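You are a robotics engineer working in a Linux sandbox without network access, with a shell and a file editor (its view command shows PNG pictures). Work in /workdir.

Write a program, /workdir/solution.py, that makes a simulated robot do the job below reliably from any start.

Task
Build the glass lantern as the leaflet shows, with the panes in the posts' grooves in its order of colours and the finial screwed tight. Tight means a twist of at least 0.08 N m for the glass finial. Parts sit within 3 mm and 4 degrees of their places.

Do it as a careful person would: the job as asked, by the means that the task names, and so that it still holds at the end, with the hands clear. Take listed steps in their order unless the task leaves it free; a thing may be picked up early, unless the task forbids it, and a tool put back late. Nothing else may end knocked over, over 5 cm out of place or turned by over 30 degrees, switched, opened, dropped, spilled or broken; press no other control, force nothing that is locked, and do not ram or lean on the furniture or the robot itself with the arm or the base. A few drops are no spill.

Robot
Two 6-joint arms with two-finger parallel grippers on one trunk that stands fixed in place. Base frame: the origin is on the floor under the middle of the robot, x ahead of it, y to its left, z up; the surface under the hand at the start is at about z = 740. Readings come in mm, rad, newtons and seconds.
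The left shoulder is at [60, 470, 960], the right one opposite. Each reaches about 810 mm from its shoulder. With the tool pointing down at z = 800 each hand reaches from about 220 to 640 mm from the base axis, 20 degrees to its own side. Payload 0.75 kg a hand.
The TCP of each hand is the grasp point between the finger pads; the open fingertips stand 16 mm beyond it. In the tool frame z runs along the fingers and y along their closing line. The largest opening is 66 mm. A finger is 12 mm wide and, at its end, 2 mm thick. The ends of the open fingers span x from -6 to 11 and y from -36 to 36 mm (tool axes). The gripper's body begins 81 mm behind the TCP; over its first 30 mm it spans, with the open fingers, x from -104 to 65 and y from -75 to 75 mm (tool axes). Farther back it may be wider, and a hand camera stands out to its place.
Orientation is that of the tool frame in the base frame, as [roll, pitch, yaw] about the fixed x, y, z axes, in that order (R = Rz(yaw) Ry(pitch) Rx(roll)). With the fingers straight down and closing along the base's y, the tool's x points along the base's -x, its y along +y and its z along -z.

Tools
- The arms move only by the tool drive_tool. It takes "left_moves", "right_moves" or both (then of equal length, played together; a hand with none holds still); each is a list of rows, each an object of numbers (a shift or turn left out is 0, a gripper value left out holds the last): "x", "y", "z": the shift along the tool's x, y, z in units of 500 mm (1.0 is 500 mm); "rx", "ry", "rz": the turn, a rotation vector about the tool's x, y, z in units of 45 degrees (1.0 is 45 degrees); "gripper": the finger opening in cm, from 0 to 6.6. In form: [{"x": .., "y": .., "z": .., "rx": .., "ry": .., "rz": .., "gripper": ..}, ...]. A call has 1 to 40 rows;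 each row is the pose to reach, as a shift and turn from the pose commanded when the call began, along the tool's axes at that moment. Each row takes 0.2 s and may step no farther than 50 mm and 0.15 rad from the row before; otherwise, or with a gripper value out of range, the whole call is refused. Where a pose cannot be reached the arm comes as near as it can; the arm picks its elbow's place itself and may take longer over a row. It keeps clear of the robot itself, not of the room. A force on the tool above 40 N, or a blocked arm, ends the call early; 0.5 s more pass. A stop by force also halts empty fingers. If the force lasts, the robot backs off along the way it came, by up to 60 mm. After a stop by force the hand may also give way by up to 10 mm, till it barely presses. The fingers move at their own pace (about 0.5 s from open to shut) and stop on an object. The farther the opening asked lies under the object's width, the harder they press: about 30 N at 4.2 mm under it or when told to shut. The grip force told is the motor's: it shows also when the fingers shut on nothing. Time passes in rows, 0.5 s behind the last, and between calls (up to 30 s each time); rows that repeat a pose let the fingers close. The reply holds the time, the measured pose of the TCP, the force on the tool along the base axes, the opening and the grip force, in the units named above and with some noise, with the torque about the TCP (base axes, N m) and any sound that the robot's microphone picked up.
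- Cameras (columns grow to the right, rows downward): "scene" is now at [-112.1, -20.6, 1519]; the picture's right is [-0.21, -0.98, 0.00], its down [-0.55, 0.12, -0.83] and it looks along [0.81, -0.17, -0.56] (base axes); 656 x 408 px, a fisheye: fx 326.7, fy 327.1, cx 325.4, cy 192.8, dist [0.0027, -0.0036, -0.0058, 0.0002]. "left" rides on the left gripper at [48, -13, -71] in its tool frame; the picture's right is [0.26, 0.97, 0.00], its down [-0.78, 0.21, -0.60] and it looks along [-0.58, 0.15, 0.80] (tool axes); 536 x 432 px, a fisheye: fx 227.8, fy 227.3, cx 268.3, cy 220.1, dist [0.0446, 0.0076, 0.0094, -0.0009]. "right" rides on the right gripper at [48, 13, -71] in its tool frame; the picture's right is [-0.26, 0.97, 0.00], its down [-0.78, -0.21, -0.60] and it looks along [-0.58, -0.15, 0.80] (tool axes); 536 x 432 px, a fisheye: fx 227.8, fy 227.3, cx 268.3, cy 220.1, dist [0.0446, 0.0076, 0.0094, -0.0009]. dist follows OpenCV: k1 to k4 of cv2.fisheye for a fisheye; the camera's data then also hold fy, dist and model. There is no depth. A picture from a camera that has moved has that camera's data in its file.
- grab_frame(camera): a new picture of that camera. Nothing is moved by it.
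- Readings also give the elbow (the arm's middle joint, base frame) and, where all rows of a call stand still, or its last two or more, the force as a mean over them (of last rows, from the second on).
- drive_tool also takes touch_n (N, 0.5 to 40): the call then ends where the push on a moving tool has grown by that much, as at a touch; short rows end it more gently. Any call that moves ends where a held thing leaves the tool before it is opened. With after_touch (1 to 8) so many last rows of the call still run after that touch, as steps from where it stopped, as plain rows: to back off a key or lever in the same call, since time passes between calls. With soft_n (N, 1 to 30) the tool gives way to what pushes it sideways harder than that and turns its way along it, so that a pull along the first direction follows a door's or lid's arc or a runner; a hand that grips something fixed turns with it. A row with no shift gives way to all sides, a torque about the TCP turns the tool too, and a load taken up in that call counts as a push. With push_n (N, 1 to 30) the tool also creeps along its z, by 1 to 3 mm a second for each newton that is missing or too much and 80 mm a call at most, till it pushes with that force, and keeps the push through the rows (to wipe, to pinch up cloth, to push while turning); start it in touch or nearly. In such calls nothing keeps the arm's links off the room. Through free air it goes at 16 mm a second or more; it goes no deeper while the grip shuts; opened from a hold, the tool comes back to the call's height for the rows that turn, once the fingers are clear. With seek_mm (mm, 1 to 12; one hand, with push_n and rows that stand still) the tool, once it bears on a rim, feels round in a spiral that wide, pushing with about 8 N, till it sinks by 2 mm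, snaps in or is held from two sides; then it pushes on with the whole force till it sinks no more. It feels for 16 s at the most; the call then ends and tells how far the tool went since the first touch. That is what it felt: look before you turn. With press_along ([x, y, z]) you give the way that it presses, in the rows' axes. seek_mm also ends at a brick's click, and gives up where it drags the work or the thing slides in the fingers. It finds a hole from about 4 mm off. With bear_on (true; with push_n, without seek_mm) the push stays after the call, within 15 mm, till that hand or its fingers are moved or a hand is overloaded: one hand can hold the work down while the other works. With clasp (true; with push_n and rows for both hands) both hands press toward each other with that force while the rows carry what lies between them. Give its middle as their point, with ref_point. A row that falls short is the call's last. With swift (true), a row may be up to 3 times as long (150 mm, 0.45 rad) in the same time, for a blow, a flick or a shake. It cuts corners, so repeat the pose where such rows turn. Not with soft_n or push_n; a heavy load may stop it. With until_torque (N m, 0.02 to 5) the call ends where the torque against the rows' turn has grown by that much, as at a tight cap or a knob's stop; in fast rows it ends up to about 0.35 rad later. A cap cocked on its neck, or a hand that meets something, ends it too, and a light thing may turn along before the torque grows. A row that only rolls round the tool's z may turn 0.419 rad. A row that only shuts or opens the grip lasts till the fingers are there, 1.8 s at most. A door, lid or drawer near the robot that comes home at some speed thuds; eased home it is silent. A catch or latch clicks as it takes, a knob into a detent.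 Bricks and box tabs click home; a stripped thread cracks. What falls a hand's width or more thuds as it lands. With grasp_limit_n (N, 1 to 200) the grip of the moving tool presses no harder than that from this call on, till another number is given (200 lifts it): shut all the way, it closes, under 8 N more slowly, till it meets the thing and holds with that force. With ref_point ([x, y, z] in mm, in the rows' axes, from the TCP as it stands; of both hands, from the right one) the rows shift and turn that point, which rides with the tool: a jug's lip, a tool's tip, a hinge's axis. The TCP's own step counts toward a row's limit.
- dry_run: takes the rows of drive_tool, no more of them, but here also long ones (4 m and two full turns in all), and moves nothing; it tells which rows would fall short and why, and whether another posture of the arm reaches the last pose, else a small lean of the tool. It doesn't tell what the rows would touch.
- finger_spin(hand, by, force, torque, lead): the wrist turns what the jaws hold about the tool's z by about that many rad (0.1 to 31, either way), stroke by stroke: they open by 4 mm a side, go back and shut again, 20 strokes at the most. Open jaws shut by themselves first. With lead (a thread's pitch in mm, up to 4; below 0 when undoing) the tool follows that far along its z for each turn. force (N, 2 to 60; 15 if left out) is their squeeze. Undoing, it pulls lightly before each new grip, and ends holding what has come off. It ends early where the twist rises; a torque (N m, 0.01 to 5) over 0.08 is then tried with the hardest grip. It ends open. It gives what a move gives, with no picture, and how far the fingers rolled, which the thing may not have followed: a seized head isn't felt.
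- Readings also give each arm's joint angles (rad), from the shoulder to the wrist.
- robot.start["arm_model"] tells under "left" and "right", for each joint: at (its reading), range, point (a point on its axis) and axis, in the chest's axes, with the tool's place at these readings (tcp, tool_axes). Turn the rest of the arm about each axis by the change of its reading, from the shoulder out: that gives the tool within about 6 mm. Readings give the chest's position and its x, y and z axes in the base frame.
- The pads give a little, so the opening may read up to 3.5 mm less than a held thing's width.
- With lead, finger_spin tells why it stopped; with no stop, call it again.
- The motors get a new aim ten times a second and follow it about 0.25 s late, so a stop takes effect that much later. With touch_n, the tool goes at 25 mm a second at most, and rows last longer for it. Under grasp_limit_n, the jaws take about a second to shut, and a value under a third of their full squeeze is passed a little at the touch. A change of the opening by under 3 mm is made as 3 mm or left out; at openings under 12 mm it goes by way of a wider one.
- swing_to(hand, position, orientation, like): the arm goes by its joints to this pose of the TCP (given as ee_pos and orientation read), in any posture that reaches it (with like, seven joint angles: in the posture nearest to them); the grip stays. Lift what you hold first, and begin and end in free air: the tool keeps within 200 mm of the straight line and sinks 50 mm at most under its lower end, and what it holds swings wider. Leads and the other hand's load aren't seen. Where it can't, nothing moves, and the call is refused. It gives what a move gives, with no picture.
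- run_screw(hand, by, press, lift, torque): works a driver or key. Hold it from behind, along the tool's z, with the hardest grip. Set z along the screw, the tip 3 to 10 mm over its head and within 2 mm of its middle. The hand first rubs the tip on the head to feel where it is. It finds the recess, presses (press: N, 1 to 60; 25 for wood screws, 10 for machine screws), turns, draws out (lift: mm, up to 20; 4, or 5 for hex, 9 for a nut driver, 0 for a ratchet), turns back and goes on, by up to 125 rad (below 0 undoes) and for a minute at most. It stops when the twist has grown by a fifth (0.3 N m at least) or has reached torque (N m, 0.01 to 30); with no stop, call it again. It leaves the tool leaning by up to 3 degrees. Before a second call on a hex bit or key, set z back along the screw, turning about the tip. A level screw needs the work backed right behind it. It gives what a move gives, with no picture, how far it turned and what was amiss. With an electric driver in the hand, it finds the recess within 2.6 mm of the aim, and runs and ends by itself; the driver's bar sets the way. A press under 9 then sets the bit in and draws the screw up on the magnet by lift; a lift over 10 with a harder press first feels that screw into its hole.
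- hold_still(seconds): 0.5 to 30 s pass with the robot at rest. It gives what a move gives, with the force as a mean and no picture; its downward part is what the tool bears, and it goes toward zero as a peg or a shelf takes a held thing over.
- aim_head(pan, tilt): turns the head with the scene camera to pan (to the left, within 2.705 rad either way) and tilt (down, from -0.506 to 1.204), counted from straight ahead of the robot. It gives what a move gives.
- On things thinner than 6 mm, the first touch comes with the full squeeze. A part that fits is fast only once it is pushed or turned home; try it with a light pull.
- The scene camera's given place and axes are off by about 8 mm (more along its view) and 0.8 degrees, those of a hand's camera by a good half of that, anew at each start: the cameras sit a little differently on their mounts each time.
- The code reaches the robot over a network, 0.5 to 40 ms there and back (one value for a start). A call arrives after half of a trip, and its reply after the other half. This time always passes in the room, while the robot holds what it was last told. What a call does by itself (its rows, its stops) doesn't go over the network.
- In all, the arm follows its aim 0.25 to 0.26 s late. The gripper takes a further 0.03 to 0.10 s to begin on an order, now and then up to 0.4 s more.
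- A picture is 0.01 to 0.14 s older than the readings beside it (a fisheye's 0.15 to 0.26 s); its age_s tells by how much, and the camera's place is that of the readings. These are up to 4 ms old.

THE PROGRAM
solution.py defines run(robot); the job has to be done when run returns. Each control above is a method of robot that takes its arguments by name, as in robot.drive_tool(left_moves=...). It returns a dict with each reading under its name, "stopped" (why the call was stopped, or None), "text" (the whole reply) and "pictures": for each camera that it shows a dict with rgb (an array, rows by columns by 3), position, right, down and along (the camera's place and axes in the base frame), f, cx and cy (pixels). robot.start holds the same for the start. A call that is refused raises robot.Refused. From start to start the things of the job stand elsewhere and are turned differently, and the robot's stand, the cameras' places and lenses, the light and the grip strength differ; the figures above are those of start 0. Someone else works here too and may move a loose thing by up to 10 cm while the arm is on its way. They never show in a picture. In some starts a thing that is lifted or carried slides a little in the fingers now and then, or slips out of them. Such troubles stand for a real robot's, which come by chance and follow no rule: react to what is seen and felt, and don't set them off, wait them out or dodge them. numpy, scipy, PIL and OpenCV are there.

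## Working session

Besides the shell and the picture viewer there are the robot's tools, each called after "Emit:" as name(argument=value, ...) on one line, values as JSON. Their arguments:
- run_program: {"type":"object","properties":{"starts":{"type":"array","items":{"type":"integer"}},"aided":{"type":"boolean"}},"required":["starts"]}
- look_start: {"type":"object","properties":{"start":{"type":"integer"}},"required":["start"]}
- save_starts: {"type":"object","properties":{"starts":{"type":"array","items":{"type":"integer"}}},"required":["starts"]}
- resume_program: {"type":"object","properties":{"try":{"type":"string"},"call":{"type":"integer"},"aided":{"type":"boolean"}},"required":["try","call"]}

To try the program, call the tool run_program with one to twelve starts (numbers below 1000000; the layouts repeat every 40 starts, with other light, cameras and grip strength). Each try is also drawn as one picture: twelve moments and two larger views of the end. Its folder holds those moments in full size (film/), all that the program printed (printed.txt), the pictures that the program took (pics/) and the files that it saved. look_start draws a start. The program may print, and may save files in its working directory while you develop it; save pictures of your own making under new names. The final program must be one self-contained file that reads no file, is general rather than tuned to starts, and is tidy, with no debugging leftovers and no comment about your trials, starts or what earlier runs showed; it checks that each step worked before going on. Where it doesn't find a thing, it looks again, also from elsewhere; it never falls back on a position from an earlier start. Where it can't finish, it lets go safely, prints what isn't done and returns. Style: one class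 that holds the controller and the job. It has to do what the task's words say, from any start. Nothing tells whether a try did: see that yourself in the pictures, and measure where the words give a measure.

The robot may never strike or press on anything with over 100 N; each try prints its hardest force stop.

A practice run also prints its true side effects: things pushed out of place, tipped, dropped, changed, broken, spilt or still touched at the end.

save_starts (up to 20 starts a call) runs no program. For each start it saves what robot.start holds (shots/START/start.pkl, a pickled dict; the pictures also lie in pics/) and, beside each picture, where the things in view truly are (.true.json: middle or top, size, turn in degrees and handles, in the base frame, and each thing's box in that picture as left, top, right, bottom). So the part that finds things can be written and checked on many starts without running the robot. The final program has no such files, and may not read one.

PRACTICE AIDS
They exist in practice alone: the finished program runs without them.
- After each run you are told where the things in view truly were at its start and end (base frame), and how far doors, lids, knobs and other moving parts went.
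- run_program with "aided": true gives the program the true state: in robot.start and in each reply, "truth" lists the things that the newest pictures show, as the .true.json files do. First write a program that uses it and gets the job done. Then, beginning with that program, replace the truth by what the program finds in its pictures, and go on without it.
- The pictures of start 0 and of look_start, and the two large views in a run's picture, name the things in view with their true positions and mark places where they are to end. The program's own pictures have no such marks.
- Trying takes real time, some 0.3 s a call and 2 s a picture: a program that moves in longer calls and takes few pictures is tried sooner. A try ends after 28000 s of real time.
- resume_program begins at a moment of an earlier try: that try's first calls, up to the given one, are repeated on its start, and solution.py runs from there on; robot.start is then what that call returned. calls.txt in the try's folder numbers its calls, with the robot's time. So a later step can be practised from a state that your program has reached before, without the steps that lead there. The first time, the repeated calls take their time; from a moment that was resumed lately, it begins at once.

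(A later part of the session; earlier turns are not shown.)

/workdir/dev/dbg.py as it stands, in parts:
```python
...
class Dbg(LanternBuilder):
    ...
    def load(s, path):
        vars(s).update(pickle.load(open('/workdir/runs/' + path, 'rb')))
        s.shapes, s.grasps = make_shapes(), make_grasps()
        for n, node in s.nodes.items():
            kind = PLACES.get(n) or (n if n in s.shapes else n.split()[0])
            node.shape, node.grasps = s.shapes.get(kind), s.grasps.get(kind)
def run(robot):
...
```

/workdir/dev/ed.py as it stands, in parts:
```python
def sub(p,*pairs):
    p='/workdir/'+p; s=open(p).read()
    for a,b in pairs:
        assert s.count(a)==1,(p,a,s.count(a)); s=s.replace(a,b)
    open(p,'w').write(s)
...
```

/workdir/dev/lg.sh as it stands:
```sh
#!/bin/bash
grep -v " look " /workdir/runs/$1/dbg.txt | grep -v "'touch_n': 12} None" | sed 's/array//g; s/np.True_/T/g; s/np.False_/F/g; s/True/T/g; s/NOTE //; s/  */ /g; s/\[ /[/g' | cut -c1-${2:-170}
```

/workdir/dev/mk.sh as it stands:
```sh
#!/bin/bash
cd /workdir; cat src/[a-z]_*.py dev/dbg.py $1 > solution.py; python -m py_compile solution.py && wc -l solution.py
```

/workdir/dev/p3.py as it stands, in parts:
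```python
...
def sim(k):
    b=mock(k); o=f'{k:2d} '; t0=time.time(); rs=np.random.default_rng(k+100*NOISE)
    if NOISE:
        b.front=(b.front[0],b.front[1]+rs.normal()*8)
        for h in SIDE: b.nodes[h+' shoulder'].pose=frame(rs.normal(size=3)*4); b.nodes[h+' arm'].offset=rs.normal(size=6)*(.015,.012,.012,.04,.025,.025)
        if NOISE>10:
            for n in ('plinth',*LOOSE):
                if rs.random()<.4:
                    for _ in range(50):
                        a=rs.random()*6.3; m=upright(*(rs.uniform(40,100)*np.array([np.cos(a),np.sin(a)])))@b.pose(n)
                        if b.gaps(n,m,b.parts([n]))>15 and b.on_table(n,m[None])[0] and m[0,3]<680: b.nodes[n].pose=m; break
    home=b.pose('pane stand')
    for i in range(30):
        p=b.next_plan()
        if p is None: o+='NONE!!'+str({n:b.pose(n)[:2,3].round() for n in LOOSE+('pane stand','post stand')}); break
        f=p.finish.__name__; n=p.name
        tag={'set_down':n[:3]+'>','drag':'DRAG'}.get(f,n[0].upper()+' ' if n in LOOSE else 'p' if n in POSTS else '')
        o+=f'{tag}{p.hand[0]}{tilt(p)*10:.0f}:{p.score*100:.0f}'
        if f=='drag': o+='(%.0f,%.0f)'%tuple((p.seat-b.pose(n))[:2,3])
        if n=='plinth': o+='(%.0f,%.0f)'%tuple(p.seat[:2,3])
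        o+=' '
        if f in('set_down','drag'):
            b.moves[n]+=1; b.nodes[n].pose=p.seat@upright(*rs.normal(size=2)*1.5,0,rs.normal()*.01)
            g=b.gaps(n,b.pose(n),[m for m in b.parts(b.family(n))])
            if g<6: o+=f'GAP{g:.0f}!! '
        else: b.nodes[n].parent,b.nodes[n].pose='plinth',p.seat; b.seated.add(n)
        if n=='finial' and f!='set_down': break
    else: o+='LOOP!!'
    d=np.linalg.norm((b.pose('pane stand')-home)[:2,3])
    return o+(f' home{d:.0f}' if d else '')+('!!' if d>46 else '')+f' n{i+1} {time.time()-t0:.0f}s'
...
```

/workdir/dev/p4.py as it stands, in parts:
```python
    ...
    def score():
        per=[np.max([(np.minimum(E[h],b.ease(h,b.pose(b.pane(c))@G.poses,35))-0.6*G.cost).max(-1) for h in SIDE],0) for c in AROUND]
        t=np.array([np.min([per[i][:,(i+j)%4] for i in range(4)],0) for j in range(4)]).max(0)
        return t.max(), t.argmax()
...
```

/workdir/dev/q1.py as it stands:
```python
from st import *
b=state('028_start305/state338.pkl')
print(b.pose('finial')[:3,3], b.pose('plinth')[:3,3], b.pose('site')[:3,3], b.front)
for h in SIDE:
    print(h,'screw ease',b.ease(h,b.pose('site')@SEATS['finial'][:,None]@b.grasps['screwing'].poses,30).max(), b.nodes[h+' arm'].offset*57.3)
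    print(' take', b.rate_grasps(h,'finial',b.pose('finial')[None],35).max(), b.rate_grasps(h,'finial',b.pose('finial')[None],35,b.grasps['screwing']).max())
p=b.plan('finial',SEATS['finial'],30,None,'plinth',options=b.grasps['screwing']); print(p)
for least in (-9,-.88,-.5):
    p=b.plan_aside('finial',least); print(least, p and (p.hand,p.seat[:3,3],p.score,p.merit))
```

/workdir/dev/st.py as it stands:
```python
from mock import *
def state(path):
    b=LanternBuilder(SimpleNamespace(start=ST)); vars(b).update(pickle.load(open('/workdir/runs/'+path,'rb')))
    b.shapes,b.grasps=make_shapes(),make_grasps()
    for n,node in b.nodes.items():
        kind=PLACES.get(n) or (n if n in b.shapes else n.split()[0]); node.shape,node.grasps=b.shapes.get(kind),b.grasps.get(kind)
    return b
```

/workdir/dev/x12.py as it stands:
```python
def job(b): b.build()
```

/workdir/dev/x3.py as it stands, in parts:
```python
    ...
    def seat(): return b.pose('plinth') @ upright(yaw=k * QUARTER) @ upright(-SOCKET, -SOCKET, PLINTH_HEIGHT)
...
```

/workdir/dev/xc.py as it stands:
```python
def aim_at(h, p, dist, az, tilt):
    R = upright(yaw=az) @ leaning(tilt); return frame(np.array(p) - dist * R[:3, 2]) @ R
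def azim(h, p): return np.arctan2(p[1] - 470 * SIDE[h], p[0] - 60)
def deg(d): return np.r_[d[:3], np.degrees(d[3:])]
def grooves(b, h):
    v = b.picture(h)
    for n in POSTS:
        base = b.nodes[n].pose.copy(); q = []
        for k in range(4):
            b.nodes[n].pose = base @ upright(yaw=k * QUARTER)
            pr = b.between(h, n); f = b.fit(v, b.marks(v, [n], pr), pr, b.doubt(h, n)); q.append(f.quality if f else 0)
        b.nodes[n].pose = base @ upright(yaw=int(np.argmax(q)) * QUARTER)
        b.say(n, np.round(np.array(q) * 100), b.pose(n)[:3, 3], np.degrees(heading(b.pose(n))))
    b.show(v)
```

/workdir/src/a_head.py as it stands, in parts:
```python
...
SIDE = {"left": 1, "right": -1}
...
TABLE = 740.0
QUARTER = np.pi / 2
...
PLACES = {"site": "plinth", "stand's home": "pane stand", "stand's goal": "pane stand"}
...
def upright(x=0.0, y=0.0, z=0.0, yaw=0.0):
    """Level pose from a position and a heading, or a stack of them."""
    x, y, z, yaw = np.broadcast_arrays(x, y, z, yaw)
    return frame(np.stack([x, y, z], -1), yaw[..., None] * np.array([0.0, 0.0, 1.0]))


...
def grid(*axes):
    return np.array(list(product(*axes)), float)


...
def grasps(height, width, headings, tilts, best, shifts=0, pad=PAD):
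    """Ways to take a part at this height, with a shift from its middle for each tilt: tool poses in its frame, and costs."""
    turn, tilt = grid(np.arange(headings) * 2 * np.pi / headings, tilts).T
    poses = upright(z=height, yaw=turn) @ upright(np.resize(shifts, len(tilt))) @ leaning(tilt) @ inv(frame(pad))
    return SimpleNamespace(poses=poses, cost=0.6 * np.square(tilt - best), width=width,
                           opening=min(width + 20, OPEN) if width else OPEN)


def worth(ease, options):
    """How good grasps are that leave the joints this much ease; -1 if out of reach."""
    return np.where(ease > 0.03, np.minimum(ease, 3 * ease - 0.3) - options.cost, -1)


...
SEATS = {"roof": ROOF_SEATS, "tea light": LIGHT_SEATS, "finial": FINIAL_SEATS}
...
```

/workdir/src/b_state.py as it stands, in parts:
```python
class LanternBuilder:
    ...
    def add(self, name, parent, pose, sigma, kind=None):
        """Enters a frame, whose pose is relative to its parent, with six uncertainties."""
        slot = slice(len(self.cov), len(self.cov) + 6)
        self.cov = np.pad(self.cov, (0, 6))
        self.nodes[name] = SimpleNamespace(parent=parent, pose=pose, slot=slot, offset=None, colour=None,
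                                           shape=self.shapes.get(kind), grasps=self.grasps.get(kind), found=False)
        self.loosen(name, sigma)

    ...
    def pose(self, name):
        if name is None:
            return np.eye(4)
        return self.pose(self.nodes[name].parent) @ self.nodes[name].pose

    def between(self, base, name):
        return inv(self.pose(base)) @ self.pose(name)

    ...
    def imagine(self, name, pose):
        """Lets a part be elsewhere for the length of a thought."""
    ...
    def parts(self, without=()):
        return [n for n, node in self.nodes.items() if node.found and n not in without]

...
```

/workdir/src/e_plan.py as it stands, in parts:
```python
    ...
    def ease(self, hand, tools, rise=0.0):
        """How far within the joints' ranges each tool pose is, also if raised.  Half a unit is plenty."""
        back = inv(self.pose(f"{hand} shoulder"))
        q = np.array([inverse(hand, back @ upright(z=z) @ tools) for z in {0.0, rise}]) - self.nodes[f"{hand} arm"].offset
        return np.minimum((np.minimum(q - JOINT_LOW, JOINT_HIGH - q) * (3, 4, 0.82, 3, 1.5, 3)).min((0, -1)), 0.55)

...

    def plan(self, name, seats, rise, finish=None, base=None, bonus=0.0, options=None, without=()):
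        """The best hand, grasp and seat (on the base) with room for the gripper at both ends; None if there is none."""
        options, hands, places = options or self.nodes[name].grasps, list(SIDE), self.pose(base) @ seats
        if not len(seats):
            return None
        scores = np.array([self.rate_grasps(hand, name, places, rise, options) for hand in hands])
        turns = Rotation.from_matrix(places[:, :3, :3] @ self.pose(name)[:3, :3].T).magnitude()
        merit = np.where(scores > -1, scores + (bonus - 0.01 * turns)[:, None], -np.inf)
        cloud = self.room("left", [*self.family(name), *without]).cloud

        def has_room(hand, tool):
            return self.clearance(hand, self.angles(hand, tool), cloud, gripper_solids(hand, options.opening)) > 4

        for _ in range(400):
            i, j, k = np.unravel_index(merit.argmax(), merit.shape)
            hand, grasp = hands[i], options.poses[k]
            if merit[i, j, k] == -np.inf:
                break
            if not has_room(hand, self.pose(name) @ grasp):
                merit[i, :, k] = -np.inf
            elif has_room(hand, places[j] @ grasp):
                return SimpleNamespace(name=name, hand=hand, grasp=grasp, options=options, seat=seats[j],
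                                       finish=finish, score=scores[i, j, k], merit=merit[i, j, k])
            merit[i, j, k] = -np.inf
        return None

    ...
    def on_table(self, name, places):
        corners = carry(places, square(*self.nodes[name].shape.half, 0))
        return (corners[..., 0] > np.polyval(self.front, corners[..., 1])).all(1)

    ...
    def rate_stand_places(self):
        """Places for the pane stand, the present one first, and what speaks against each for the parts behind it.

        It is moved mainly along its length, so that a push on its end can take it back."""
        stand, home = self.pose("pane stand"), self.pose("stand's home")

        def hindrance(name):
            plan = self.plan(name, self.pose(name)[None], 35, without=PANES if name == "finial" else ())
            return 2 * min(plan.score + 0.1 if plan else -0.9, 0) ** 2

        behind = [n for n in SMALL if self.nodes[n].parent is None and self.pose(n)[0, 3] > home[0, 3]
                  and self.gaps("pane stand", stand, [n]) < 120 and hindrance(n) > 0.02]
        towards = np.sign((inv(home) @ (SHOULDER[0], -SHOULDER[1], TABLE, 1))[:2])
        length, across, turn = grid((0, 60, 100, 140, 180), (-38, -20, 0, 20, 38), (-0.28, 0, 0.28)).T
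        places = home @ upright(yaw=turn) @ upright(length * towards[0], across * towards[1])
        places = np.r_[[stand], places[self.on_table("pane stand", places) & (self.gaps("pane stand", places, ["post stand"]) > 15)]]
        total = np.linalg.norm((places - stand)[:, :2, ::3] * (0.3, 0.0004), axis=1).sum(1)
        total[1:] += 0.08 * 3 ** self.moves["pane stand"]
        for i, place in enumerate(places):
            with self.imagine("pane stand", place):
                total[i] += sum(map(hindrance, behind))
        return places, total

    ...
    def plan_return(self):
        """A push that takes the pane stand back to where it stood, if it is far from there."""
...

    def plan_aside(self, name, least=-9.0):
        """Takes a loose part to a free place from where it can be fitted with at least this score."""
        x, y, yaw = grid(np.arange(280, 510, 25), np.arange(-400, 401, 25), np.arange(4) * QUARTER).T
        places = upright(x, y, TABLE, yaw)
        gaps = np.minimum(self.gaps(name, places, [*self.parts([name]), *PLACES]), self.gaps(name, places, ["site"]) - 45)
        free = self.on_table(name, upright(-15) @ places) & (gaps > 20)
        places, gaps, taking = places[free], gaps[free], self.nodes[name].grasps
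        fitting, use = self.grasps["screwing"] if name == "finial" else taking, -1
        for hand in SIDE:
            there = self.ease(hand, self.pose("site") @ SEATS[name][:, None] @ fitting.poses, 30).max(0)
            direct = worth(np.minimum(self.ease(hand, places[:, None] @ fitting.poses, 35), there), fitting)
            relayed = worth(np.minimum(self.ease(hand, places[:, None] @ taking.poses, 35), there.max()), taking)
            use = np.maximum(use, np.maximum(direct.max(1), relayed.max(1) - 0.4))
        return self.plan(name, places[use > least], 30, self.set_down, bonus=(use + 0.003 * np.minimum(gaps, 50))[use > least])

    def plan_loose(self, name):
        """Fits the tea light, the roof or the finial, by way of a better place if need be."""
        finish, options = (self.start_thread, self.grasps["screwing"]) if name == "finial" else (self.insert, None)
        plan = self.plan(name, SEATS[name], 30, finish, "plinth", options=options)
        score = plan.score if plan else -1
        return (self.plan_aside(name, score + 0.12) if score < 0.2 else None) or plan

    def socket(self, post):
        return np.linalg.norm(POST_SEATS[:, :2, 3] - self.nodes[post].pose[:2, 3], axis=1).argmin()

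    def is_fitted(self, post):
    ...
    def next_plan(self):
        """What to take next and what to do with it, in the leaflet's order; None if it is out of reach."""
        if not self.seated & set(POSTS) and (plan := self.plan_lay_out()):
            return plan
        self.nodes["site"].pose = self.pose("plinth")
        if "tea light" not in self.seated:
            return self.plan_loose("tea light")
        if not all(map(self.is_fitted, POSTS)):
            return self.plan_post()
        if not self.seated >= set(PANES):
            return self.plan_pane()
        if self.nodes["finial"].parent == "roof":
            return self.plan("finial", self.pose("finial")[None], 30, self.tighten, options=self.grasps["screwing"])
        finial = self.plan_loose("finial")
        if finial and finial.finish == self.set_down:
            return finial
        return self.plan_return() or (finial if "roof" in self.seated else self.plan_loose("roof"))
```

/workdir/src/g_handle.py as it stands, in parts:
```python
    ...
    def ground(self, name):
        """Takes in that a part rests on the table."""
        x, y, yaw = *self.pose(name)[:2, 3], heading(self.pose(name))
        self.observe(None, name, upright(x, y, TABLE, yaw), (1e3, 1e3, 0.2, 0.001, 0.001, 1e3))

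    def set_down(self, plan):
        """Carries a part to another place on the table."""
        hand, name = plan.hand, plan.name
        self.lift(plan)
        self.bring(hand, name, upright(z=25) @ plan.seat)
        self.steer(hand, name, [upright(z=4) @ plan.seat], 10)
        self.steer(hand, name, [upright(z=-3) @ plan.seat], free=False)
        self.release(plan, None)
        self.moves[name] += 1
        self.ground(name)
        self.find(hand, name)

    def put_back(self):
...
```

```bash
cd /workdir && for s in 308 305 303; do echo "== $s"; dev/lg.sh 028_start$s 150 | grep -E "PLAN (post|tea light insert|roof)|dock|seen \[|home|seated (post|roof|tea)" | grep -B1 -A4 -E "dock" | sed 's/ F \[.*//' | awk '{ $1=""; print }' | head -48; done
```

```text
== 308
 168s] PLAN tea light insert right 0.55 0.15 [0. 0. 24.]
 189s] dock tea light [1.1 -0.6 1. -0.4 0.1 -0.2]
 197s] seen [0.8 0.3 2.4 -4. 3.5 0.5]
 199s] home [1.7 1.2 0.4 -0.1 -0.4 0.1]
 203s] seated tea light [1.1 0.6 0.7 -0.5 -0.5 0.3]
 203s] PLAN post 0 insert left 0.38 0.6 [43. -43. 10.]
 244s] dock post 0 [0.9 -1.1 1.4 -0.2 0.1 -0.1]
 256s] seen [-4.4 -0. 13.6 11. 12.4 -0.2]
 263s] dock post 0 [0.5 -0.2 -0.9 0.2 0.1 0.2]
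 276s] seen [-0.1 2.1 16.6 -11. -13. -0.4]
 283s] dock post 0 [0.7 -0.3 -1.5 0.1 0. 0.2]
 295s] seen [-0.4 0.8 10.2 11.1 10.7 0.2]
 301s] home [-0. 0.9 0.4 0.5 0.3 0.1]
 304s] seated post 0 [-0.3 0.2 -1.1 -0. -0.2 -0.1]
 304s] PLAN post 2 insert left 0.51 0.45 [-43. -43. 10.]
 328s] dock post 2 [-0.6 -1.6 5.4 -0.6 0.1 -0.1]
 340s] seen [0.4 -4.8 11.8 -13.6 10.1 0.2]
 346s] home [-1.2 0. -0.4 -0. 0.2 0.1]
 349s] seated post 2 [-0.1 -1.1 -1.2 -0.5 -0.2 0.8]
 349s] PLAN post 3 insert left 0.54 0.3 [43. 43. 10.]
 372s] dock post 3 [0.8 -0.2 -0.3 0.1 0.2 -0.4]
 380s] seen [-1.3 3.1 13.1 11.1 10.4 1. ]
 386s] dock post 3 [-3.3 3.7 3.3 0.3 0.1 -0.1]
 398s] seen [-6.8 -1.9 18.3 9.9 -10.7 1.6]
 405s] dock post 3 [-1.9 -0.1 0.7 0. -0.1 -0.3]
 412s] seen [-3.3 2.3 16.9 9.3 11.4 -0.1]
 418s] dock post 3 [-2. 1.7 1.4 0.4 0.3 -0.1]
 429s] seen [0.8 -1.2 12. 10. -11.4 1.7]
 434s] home [1.1 -0. 2.8 0.1 -0.2 -0. ]
 438s] seated post 3 [0.3 -0.6 2.1 1.6 0.3 1.6]
 438s] PLAN post 1 insert left 0.55 0.15 [-43. 43. 10.]
 456s] dock post 1 [-0.7 1.7 0.3 0. -0.3 0.1]
 467s] seen [1.2 -0.8 8.5 -10.7 -12.5 0.1]
 473s] home [-0.8 -0.2 -1.6 0.1 -0.1 0. ]
 476s] seated post 1 [-0.7 -0.4 -1.8 -0.1 0.3 -0.3]
 530s] home [-0. -0.1 -0.3 -0. -0.2 -0.4]

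 681s] PLAN roof insert left 0.51 0.3 [0. 0. 131.]
 706s] dock roof [1.2 -0.9 -0.3 -0.2 0. 0.1]
 716s] seen [0.9 -1.9 6.4 -2.3 1.9 0.5]
 719s] home [1.6 0.1 0.7 0.1 0.2 0.4]
 722s] seated roof [-0.3 2.2 2.2 0.1 -0. -0.1]
== 305
 112s] PLAN tea light insert right 0.55 0.15 [0. 0. 24.]
 134s] dock tea light [2.1 -0.2 1.3 0.4 -0.2 -0.1]
 141s] seen [-0.1 0.5 2.5 -3.9 4.4 0. ]
 143s] home [0.2 1. 0.8 0.1 0.1 0.2]
 147s] seated tea light [-0.3 0.6 0.4 0.7 0.3 0. ]
 147s] PLAN post 0 insert left 0.18 0.6 [43. -43. 10.]
 175s] dock post 0 [0.6 -0.1 -0.4 -0.3 0. 0.1]
 183s] seen [-1.1 -0.6 11.4 -10.5 10.4 -0.1]
 188s] home [1.7 0.4 -1. 0.3 -0.1 0.1]
 192s] seated post 0 [0.7 0.5 -1.4 0.3 -0.5 -0.2]
 192s] PLAN post 1 insert left 0.36 0.45 [-43. -43. 10.]
 212s] dock post 1 [-0.4 -0.3 0.3 0. -0.2 -0. ]
 224s] seen [-0.3 -0.1 12.3 -10.3 10.5 -0. ]
 229s] home [-1.3 0.3 1.6 -0. 0.2 -0.1]
 233s] seated post 1 [0.1 -0.5 -0.6 -0.3 -0. 0.6]
 233s] PLAN post 2 insert left 0.51 0.45 [43. 43. 10.]
 253s] dock post 2 [-3.7 -1.3 0.8 -0.1 0.4 0.2]
 265s] seen [3.1 6. 14.4 -10.2 10.6 0.7]
 271s] dock post 2 [2. 1. -0.7 -0.1 -0.3 -0.2]
 282s] seen [-4.5 2.2 14.8 12.2 -10.3 -0.1]
 289s] dock post 2 [-2.8 -1.6 1.4 0.1 -0.1 0.6]
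 301s] seen [-0.5 1.1 14.2 -10.4 11.1 0.7]
 308s] dock post 2 [0.8 0.6 -0.6 -0.1 -0.2 -0.3]
 319s] seen [-3.8 -0.7 16.5 10.7 -10.9 -0.3]
 325s] dock post 2 [-2.8 -1.5 0.2 0.1 -0.1 0.3]
 337s] seen [-1. -0.4 9.6 -10.6 11.2 0.8]
 343s] home [0. -0.2 -0.4 0.2 -0.1 0.2]
 346s] seated post 2 [0.5 -0.4 -0.4 0.3 -0.2 0.4]
 346s] PLAN post 3 insert left 0.54 0.3 [-43. 43. 10.]
 367s] dock post 3 [0.9 -1.3 1.4 -0. 0. -0.3]
 378s] seen [0.5 0. 9.9 -10.1 -10.6 0.2]
 384s] home [0.2 -0.8 -0.6 -0. -0.1 0.1]
 387s] seated post 3 [0.3 -0.7 -1.7 -0.1 -0.4 -0.1]
 436s] home [-0.3 0.7 -0.6 -0.1 0.3 0.4]
== 303
 27s] PLAN tea light insert right 0.22 0.75 [0. 0. 24.]
 57s] dock tea light [0.1 -0.6 -0.6 -0.3 -0.3 -0.4]
 65s] seen [0.4 0.4 3.8 -3.8 4.2 -0.3]
 67s] home [1.5 1.2 2.3 0.2 -0.2 -0. ]
 71s] seated tea light [1.1 0.5 1.2 -0. -0.9 -0.3]
 71s] PLAN post 1 insert left 0.16 0.6 [-43. -43. 10.]
 101s] dock post 1 [0.1 -1.9 3.7 -0.3 -0.1 0. ]
 112s] seen [4.9 -5.1 14.9 -11.8 9.6 0.9]
 119s] dock post 1 [1.2 -1.1 -2.4 -0.1 -0.1 -0. ]
 131s] seen [-7.2 -4.1 15.1 9.4 -10. -0.3]
 138s] dock post 1 [0.4 -0.5 2.1 -0.1 0.1 -0. ]
 149s] seen [-0.5 -1.6 10.4 -10.5 10.1 0. ]
 155s] home [-0.5 1.1 -0.4 0.1 0. -0. ]
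 158s] seated post 1 [0.4 -0.5 -0.7 -0.5 -0.3 0.8]
 158s] PLAN post 0 insert left 0.22 0.75 [43. -43. 10.]
 183s] dock post 0 [0.5 -0.5 -1.1 0.2 0.2 0.4]
 195s] seen [0.1 -0.2 10.5 10.4 10.1 0.2]
 201s] home [0.8 0.2 0.7 0.2 -0. 0.2]
 205s] seated post 0 [1.1 -0.1 0.5 -0.3 0.9 1.3]
 205s] PLAN post 3 insert left 0.38 0.45 [-43. 43. 10.]
 229s] dock post 3 [-1.4 -0.1 1.4 -0.1 0.2 0.1]
 241s] seen [-1. 3.8 10.9 -9.3 -10.1 0.6]
 246s] home [-1.3 1.6 -0.9 0.3 0.1 -0. ]
 250s] seated post 3 [-0.1 1.3 -1.1 0.8 -0.1 -0.1]
 250s] PLAN post 2 insert left 0.51 0.45 [43. 43. 10.]
 271s] dock post 2 [1. -0.6 0.4 -0.1 -0.2 0.3]
 282s] seen [0.3 -0.1 10.5 10.5 -10.7 0.3]
 288s] home [0.4 0.4 0.5 0.2 -0. 0.1]
 291s] seated post 2 [-0.1 -0.6 2.8 1.6 0.8 0.2]
 341s] home [-0.5 -0.5 -0.5 -0.1 0.1 -0.1]

 483s] PLAN roof insert left 0.4 0.6 [0. 0. 131.]
 508s] dock roof [1.6 1.2 -4.7 -0.2 0.3 0.1]
 518s] seen [-1.6 -0.4 5.8 -1.7 2.2 0.2]
 520s] home [-0.2 1. 0.9 0. 0. 0.1]
 524s] seated roof [-0.3 0.9 1.2 -0.2 -0.1 0.4]
```

```bash
cd /workdir/dev && cat > e1.py <<'E'
from ed import *
sub('src/e_plan.py',
("""options=None, without=()):
        \"\"\"The best hand, grasp and seat (on the base) with room for the gripper at both ends; None if there is none.\"\"\"
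        options, hands, places = options or self.nodes[name].grasps, list(SIDE), self.pose(base) @ seats
        if not len(seats):
""","""options=None, without=(), hands=tuple(SIDE)):
        \"\"\"The best hand, grasp and seat (on the base) with room for the gripper at both ends; None if there is none.\"\"\"
        options, places = options or self.nodes[name].grasps, self.pose(base) @ seats
        if not len(seats):
"""),
("(-38, -20, 0, 20, 38)","(-33, -17, 0, 17, 33)"),
("""        finial = self.plan_loose("finial")
        if finial and finial.finish == self.set_down:
            return finial
        return self.plan_return() or (finial if "roof" in self.seated else self.plan_loose("roof"))
""","""        finial = self.plan_loose("finial")
        if finial and finial.finish == self.set_down:
            return finial
        return self.plan_loose("roof") if "roof" not in self.seated else self.plan_return() or finial
"""))
between('src/e_plan.py','    def plan_aside','    def plan_loose','''    def plan_aside(self, name, least=-9.0):
        """Takes a loose part to a new, free place from where a hand can go on with it, with at least this score."""
        node = self.nodes[name]
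        x, y, yaw = grid(np.arange(280, 510, 25), np.arange(-400, 401, 25), np.arange(4) * QUARTER).T
        places = upright(x, y, TABLE, yaw)
        gaps = np.minimum(self.gaps(name, places, [*self.parts([name]), *PLACES]), self.gaps(name, places, ["site"]) - 45)
        new = np.all([np.hypot(x - m[0, 3], y - m[1, 3]) > 30 for m in (self.pose(name), *node.visited)], 0)
        free = self.on_table(name, upright(-15) @ places) & (gaps > 20) & new
        places, gaps, taking = places[free], gaps[free], node.grasps
        fitting, use, users = self.grasps["screwing"] if name == "finial" else taking, -1, []
        for hand in SIDE:
            there = self.ease(hand, self.pose("site") @ SEATS[name][:, None] @ fitting.poses, 30).max(0)
            direct = worth(np.minimum(self.ease(hand, places[:, None] @ fitting.poses, 35), there), fitting)
            relayed = worth(np.minimum(self.ease(hand, places[:, None] @ taking.poses, 35), there.max()), taking)
            use = np.maximum(use, np.maximum(direct.max(1), relayed.max(1) - 0.4))
            users += [hand] * bool(there.max() > 0.03)
        bonus, good = use + 0.003 * np.minimum(gaps, 50), (use > least) & bool(users)
        while plan := self.plan(name, places[good], 30, self.set_down, bonus=bonus[good]):
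            with self.imagine(name, plan.seat):
                if self.plan(name, plan.seat[None], 35, hands=users):
                    return plan
            good &= (places != plan.seat)[:, :2, 3].any(1)
        return None

''')
sub('src/b_state.py',("""grasps=self.grasps.get(kind), found=False)""","""grasps=self.grasps.get(kind), found=False, visited=[])"""))
sub('src/g_handle.py',("""        self.moves[name] += 1
        self.ground(name)
""","""        self.moves[name] += 1
        self.nodes[name].visited.append(plan.seat)
        self.ground(name)
"""))
E
PYTHONPATH=. python e1.py && sed -i 's/            b.moves\[n\]+=1; b.nodes/            b.nodes[n].visited.append(p.seat); b.moves[n]+=1; b.nodes/; s/(.015,.012,.012,.04,.025,.025)/(.02,.015,.015,.05,.03,.03)/' p3.py && sed -i "s/node.shape,node.grasps=b.shapes.get(kind),b.grasps.get(kind)/&; node.visited=getattr(node,'visited',[])/" st.py && sed -i "s/            node.shape, node.grasps = s.shapes.get(kind), s.grasps.get(kind)/&; node.visited = getattr(node, 'visited', [])/" dbg.py && cat >> q1.py <<'E'
for i in range(5):
    p=b.next_plan(); print(p.name,p.finish.__name__,p.hand,p.score,p.seat[:3,3])
    if p.finish.__name__=='set_down': b.nodes[p.name].pose=p.seat; b.nodes[p.name].visited.append(p.seat)
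    else: b.nodes[p.name].parent,b.nodes[p.name].pose='plinth',p.seat; b.seated.add(p.name)
    if 'finial' in b.seated: break
E
python q1.py; for n in 1 2; do NOISE=$n python p3.py > ../tmp/p3_$n.txt; grep '!!' ../tmp/p3_$n.txt; done; cat ../tmp/p3_1.txt | cut -c1-200
```

```text
[480.89  97.22 740.09] [369.63 -56.13 739.83] [369.87 -56.33 739.81] (np.float64(0.01), np.float64(302.0))
left screw ease -0.1524607580730217 [-1.52  0.24  0.1   4.5  -0.15 -1.64]
 take 0.5365000000000001 0.47159561938397887
right screw ease 0.5138783451671772 [-0.19 -0.05 -0.29  0.62  0.01 -1.32]
 take 0.00579114657525126 -1.0
None
-9 None
-0.88 None
-0.5 None
roof insert left 0.47650000000000003 [  0.   0. 131.]
finial set_down left 0.5365000000000001 [355. 100. 740.]
finial set_down right 0.24549868333224978 [ 355. -375.  740.]
finial start_thread right 0.5074160747656304 [  0.    0.  176.5]
 0 fin>l0:55 pli>l5:47(290,12) T r2:55 pl3:54 pl2:55 pl2:55 pl2:55 r5:50 r2:55 r2:55 r6:42 R l2:55 F l0:51  n13 6s
 1 pli>l2:55(302,36) fin>l5:32 T l2:55 pl2:55 pl2:55 pl2:55 pl2:55 r3:54 r6:42 l5:40 r3:54 R l2:55 F l0:55  n13 6s
 2 tea>r2:55 pli>l3:53(350,-48) DRAGr5:55(-61,-173) T r2:55 pl6:45 pl5:51 pl3:54 pl2:55 r2:55 r2:55 r5:50 r5:44 fin>r7:11 R l5:48 DRAGr5:55(53,175) F r0:50  home6 n16 5s
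 3 pli>l2:55(290,-24) fin>r6:31 T r2:55 pl6:45 pl2:55 pl3:54 pl2:55 r0:54 r6:43 r3:54 r2:55 R l2:55 F r0:52  n13 6s
 4 fin>r0:55 pli>l5:39(326,-24) T r2:55 pl5:51 pl5:51 pl2:55 pl2:55 r2:55 r3:54 r5:50 r2:55 R l3:53 F r0:50  n13 5s
 5 pli>l3:53(314,-36) T r2:55 pl5:49 pl5:51 pl2:55 pl2:55 r3:54 r2:55 r3:54 r6:43 fin>r6:30 R l3:53 F r0:55  n13 5s
 6 roo>l2:55 fin>l3:50 pli>l5:48(302,24) T r5:38 pl3:54 pl2:55 pl2:55 pl2:55 r7:31 r5:46 r2:55 r3:54 R l2:55 F l0:51  n14 7s
 7 fin>r0:55 pli>l3:53(302,-72) T l5:48 pl8:37 pl6:45 pl3:54 pl2:55 r2:55 r2:55 r2:55 r3:54 R l5:48 F r0:55  n13 6s
 8 DRAGr8:38(27,-19) pli>l3:53(350,-36) fin>r5:27 T l3:53 pl6:45 pl5:51 pl3:54 pl2:55 r2:55 r5:50 r5:50 r2:55 R l5:48 F r0:44  home31 n14 4s
 9 pli>l3:53(350,-48) DRAGr5:55(2,-140) T r5:42 pl7:39 pl5:51 pl3:54 pl2:55 r5:50 r3:54 r2:55 r2:55 R l5:48 DRAGr5:55(-5,140) F r0:53  home1 n14 7s
10 tea>r2:55 fin>r0:55 pli>r5:48(314,-60) T r2:55 pl7:41 pl5:51 pl3:54 pl2:55 r2:55 r2:55 r3:54 r2:55 R l5:48 F r0:55  n14 7s
11 tea>r2:55 fin>r0:55 pli>l3:53(350,-48) DRAGr5:55(-24,-102) T r2:55 pl6:42 pl5:43 pl3:54 pl3:54 r3:51 r2:54 r2:55 r5:43 R l7:25 DRAGr5:55(3,102) F r0:51  home22 n16 6s
12 pli>l3:53(290,0) fin>r5:40 T r2:55 pl3:54 pl2:55 pl3:54 pl2:55 r2:55 r5:50 r5:50 r2:55 R l2:55 F r0:43  n13 7s
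13 pli>l2:55(314,-24) T r2:55 pl3:42 pl6:41 pl5:51 pl2:55 r2:55 r2:55 r3:54 r6:37 R l3:53 F r0:52  n12 5s
14 fin>r0:55 pli>l3:53(350,-48) tea>r7:1 T r2:55 pl7:41 pl5:51 pl3:54 pl2:55 r3:54 r2:55 r3:54 r6:41 R l3:49 F r0:55  n14 5s
15 pli>l2:55(314,-24) T l3:53 pl5:50 pl2:55 pl3:54 pl2:55 r3:54 r2:55 r2:55 r6:43 fin>r5:42 R l3:53 F r0:51  n13 5s
16 pli>r2:55(338,-12) DRAGr5:55(-33,-3) T r5:29 pl5:42 pl5:45 pl3:54 pl3:54 r3:51 r2:55 r2:55 r6:36 fin>l8:-38 R l3:53 F r0:39  home34 n14 10s
17 fin>r0:55 pli>l2:55(290,-36) T l6:40 pl5:51 pl2:55 pl3:54 pl2:55 r2:55 r2:55 r3:51 r6:39 R l2:55 F r0:55  n13 7s
18 fin>r0:55 pli>l5:48(386,-72) DRAGr5:55(-68,-80) T r2:55 pl6:4 pl7:41 pl5:51 pl3:54 r2:55 r2:55 r3:53 r6:43 roo>l8:13 R l6:40 DRAGr5:55(48,89) F r0:51  home21 n16 2s
19 fin>r0:55 pli>l3:53(338,-48) T l3:53 pl8:28 pl6:27 pl6:45 pl6:45 r3:54 r2:55 r2:55 r5:50 R l3:51 F r0:55  n13 4s
20 tea>l2:55 pli>r2:55(314,-36) T l2:55 pl5:51 pl3:53 pl2:55 pl2:55 r2:55 r3:54 r3:54 r7:32 fin>r6:28 R l3:53 F r0:55  n14 6s
21 tea>l2:55 pli>l2:55(302,-36) T l2:55 pl6:45 pl5:50 pl3:54 pl2:55 r2:55 r2:55 r3:54 r6:40 R l3:53 F r0:55  n13 6s
22 pli>l2:55(290,-12) fin>r3:50 T r0:47 pl3:54 pl3:54 pl2:55 pl2:55 r3:54 r5:49 r2:55 r2:55 R l2:55 F r0:54  n13 8s
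23 pli>r2:55(326,-36) tea>r8:10 T r2:55 pl6:25 pl6:45 pl3:54 pl3:54 r3:54 r2:55 r2:55 r6:43 R l3:53 F r0:55  n13 5s
24 tea>l2:55 fin>r2:54 pli>l3:53(290,-36) T l2:55 pl5:51 pl2:55 pl3:54 pl2:55 r3:54 r2:55 r2:55 r3:54 R l3:53 F r0:55  n14 9s
25 tea>r2:55 pli>l5:48(326,-48) T r2:55 pl3:31 pl6:37 pl3:54 pl3:54 r5:49 r3:54 r2:55 r2:55 fin>l8:2 R l3:50 F r0:24  n14 6s
26 tea>r2:55 pli>r2:55(362,-60) DRAGr5:55(-16,-60) T r2:55 pl9:25 pl6:31 pl5:51 pl3:53 r3:54 r2:55 r2:55 r5:42 fin>r7:0 R l5:43 DRAGr5:55(6,61) F r0:51  home9 n16 4s
27 fin>r0:55 pli>l2:55(290,-24) T l2:55 pl5:51 pl3:54 pl2:55 pl2:55 r2:55 r2:55 r5:50 r6:43 R l3:52 F r0:55  n13 8s
28 pli>l6:37(362,-36) fin>l0:55 fin>r5:40 T r2:55 pl6:36 pl5:51 pl3:54 pl2:55 r3:54 r2:55 r5:50 r8:33 R l5:48 F r0:49  n14 4s
29 tea>r2:55 pli>l3:53(350,-48) DRAGr5:55(-19,-140) T r2:55 pl8:37 pl6:45 pl3:53 pl2:55 r3:54 r2:55 r2:55 r6:43 fin>r7:-6 R l5:48 DRAGr5:55(17,139) F r0:55  home1 n16 5s
30 DRAGr5:55(53,-91) pli>l3:53(350,-48) T l5:48 pl7:41 pl5:47 pl3:54 pl2:55 r3:54 r2:49 r2:55 r5:41 R l5:48 DRAGr5:55(-31,94) F r0:52  home22 n14 3s
31 DRAGl5:55(33,-5) pli>l2:55(290,-36) T l2:55 pl5:51 pl3:54 pl2:55 pl2:55 r2:55 r2:55 r2:55 r5:50 R l3:47 F r0:34  home33 n13 6s
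32 fin>r0:55 pli>l3:53(362,-48) T r2:55 pl7:21 pl7:37 pl5:51 pl3:53 r2:55 r2:55 r5:47 r3:54 R l5:48 F r0:48  n13 3s
33 pli>l3:53(350,-48) DRAGr5:55(-17,-60) fin>r5:38 T r2:55 pl7:19 pl7:39 pl5:51 pl3:54 r3:54 r2:55 r2:55 r5:45 R l3:48 DRAGr5:55(6,60) F r0:54  home8 n15 4s
34 pli>l2:55(314,12) fin>l6:33 T l6:37 pl5:51 pl5:51 pl2:55 pl2:55 r3:54 r7:33 r6:43 r3:54 R l2:55 F l0:45  n13 5s
35 fin>r3:50 pli>l2:55(314,-36) DRAGr5:55(-31,-101) T r2:55 pl5:51 pl2:55 pl3:54 pl2:55 r3:54 r2:55 r2:55 r6:42 R l3:53 DRAGr5:55(10,98) F r0:55  home18 n15 7s
36 fin>r0:55 pli>l2:55(302,-12) T l3:53 pl5:51 pl2:55 pl3:54 pl2:55 r6:41 r3:54 r2:55 r2:55 R l2:55 F r0:49  n13 5s
37 tea>l2:55 pli>r7:31(326,-12) T l2:55 pl5:51 pl2:55 pl3:54 pl2:55 r2:55 r2:55 r5:48 r3:50 R l2:53 F r0:39  n13 5s
38 pli>l2:55(326,-12) T r5:48 pl5:51 pl2:55 pl3:54 pl2:55 r3:54 r2:55 r3:54 r6:38 R l2:55 F l0:27  n12 3s
39 pli>r2:55(362,-60) DRAGr5:55(-17,0) T r2:55 pl6:25 pl8:30 pr3:54 pl9:4 pl3:54 r2:55 r2:55 r2:55 r5:33 fin>r8:-18 R l5:47 F r0:55  home18 n15 4s
```

```bash
cd /workdir && dev/mk.sh "dev/xc.py dev/x12.py" && cp solution.py tmp/sol_029.py
```

```text
1777 solution.py
```

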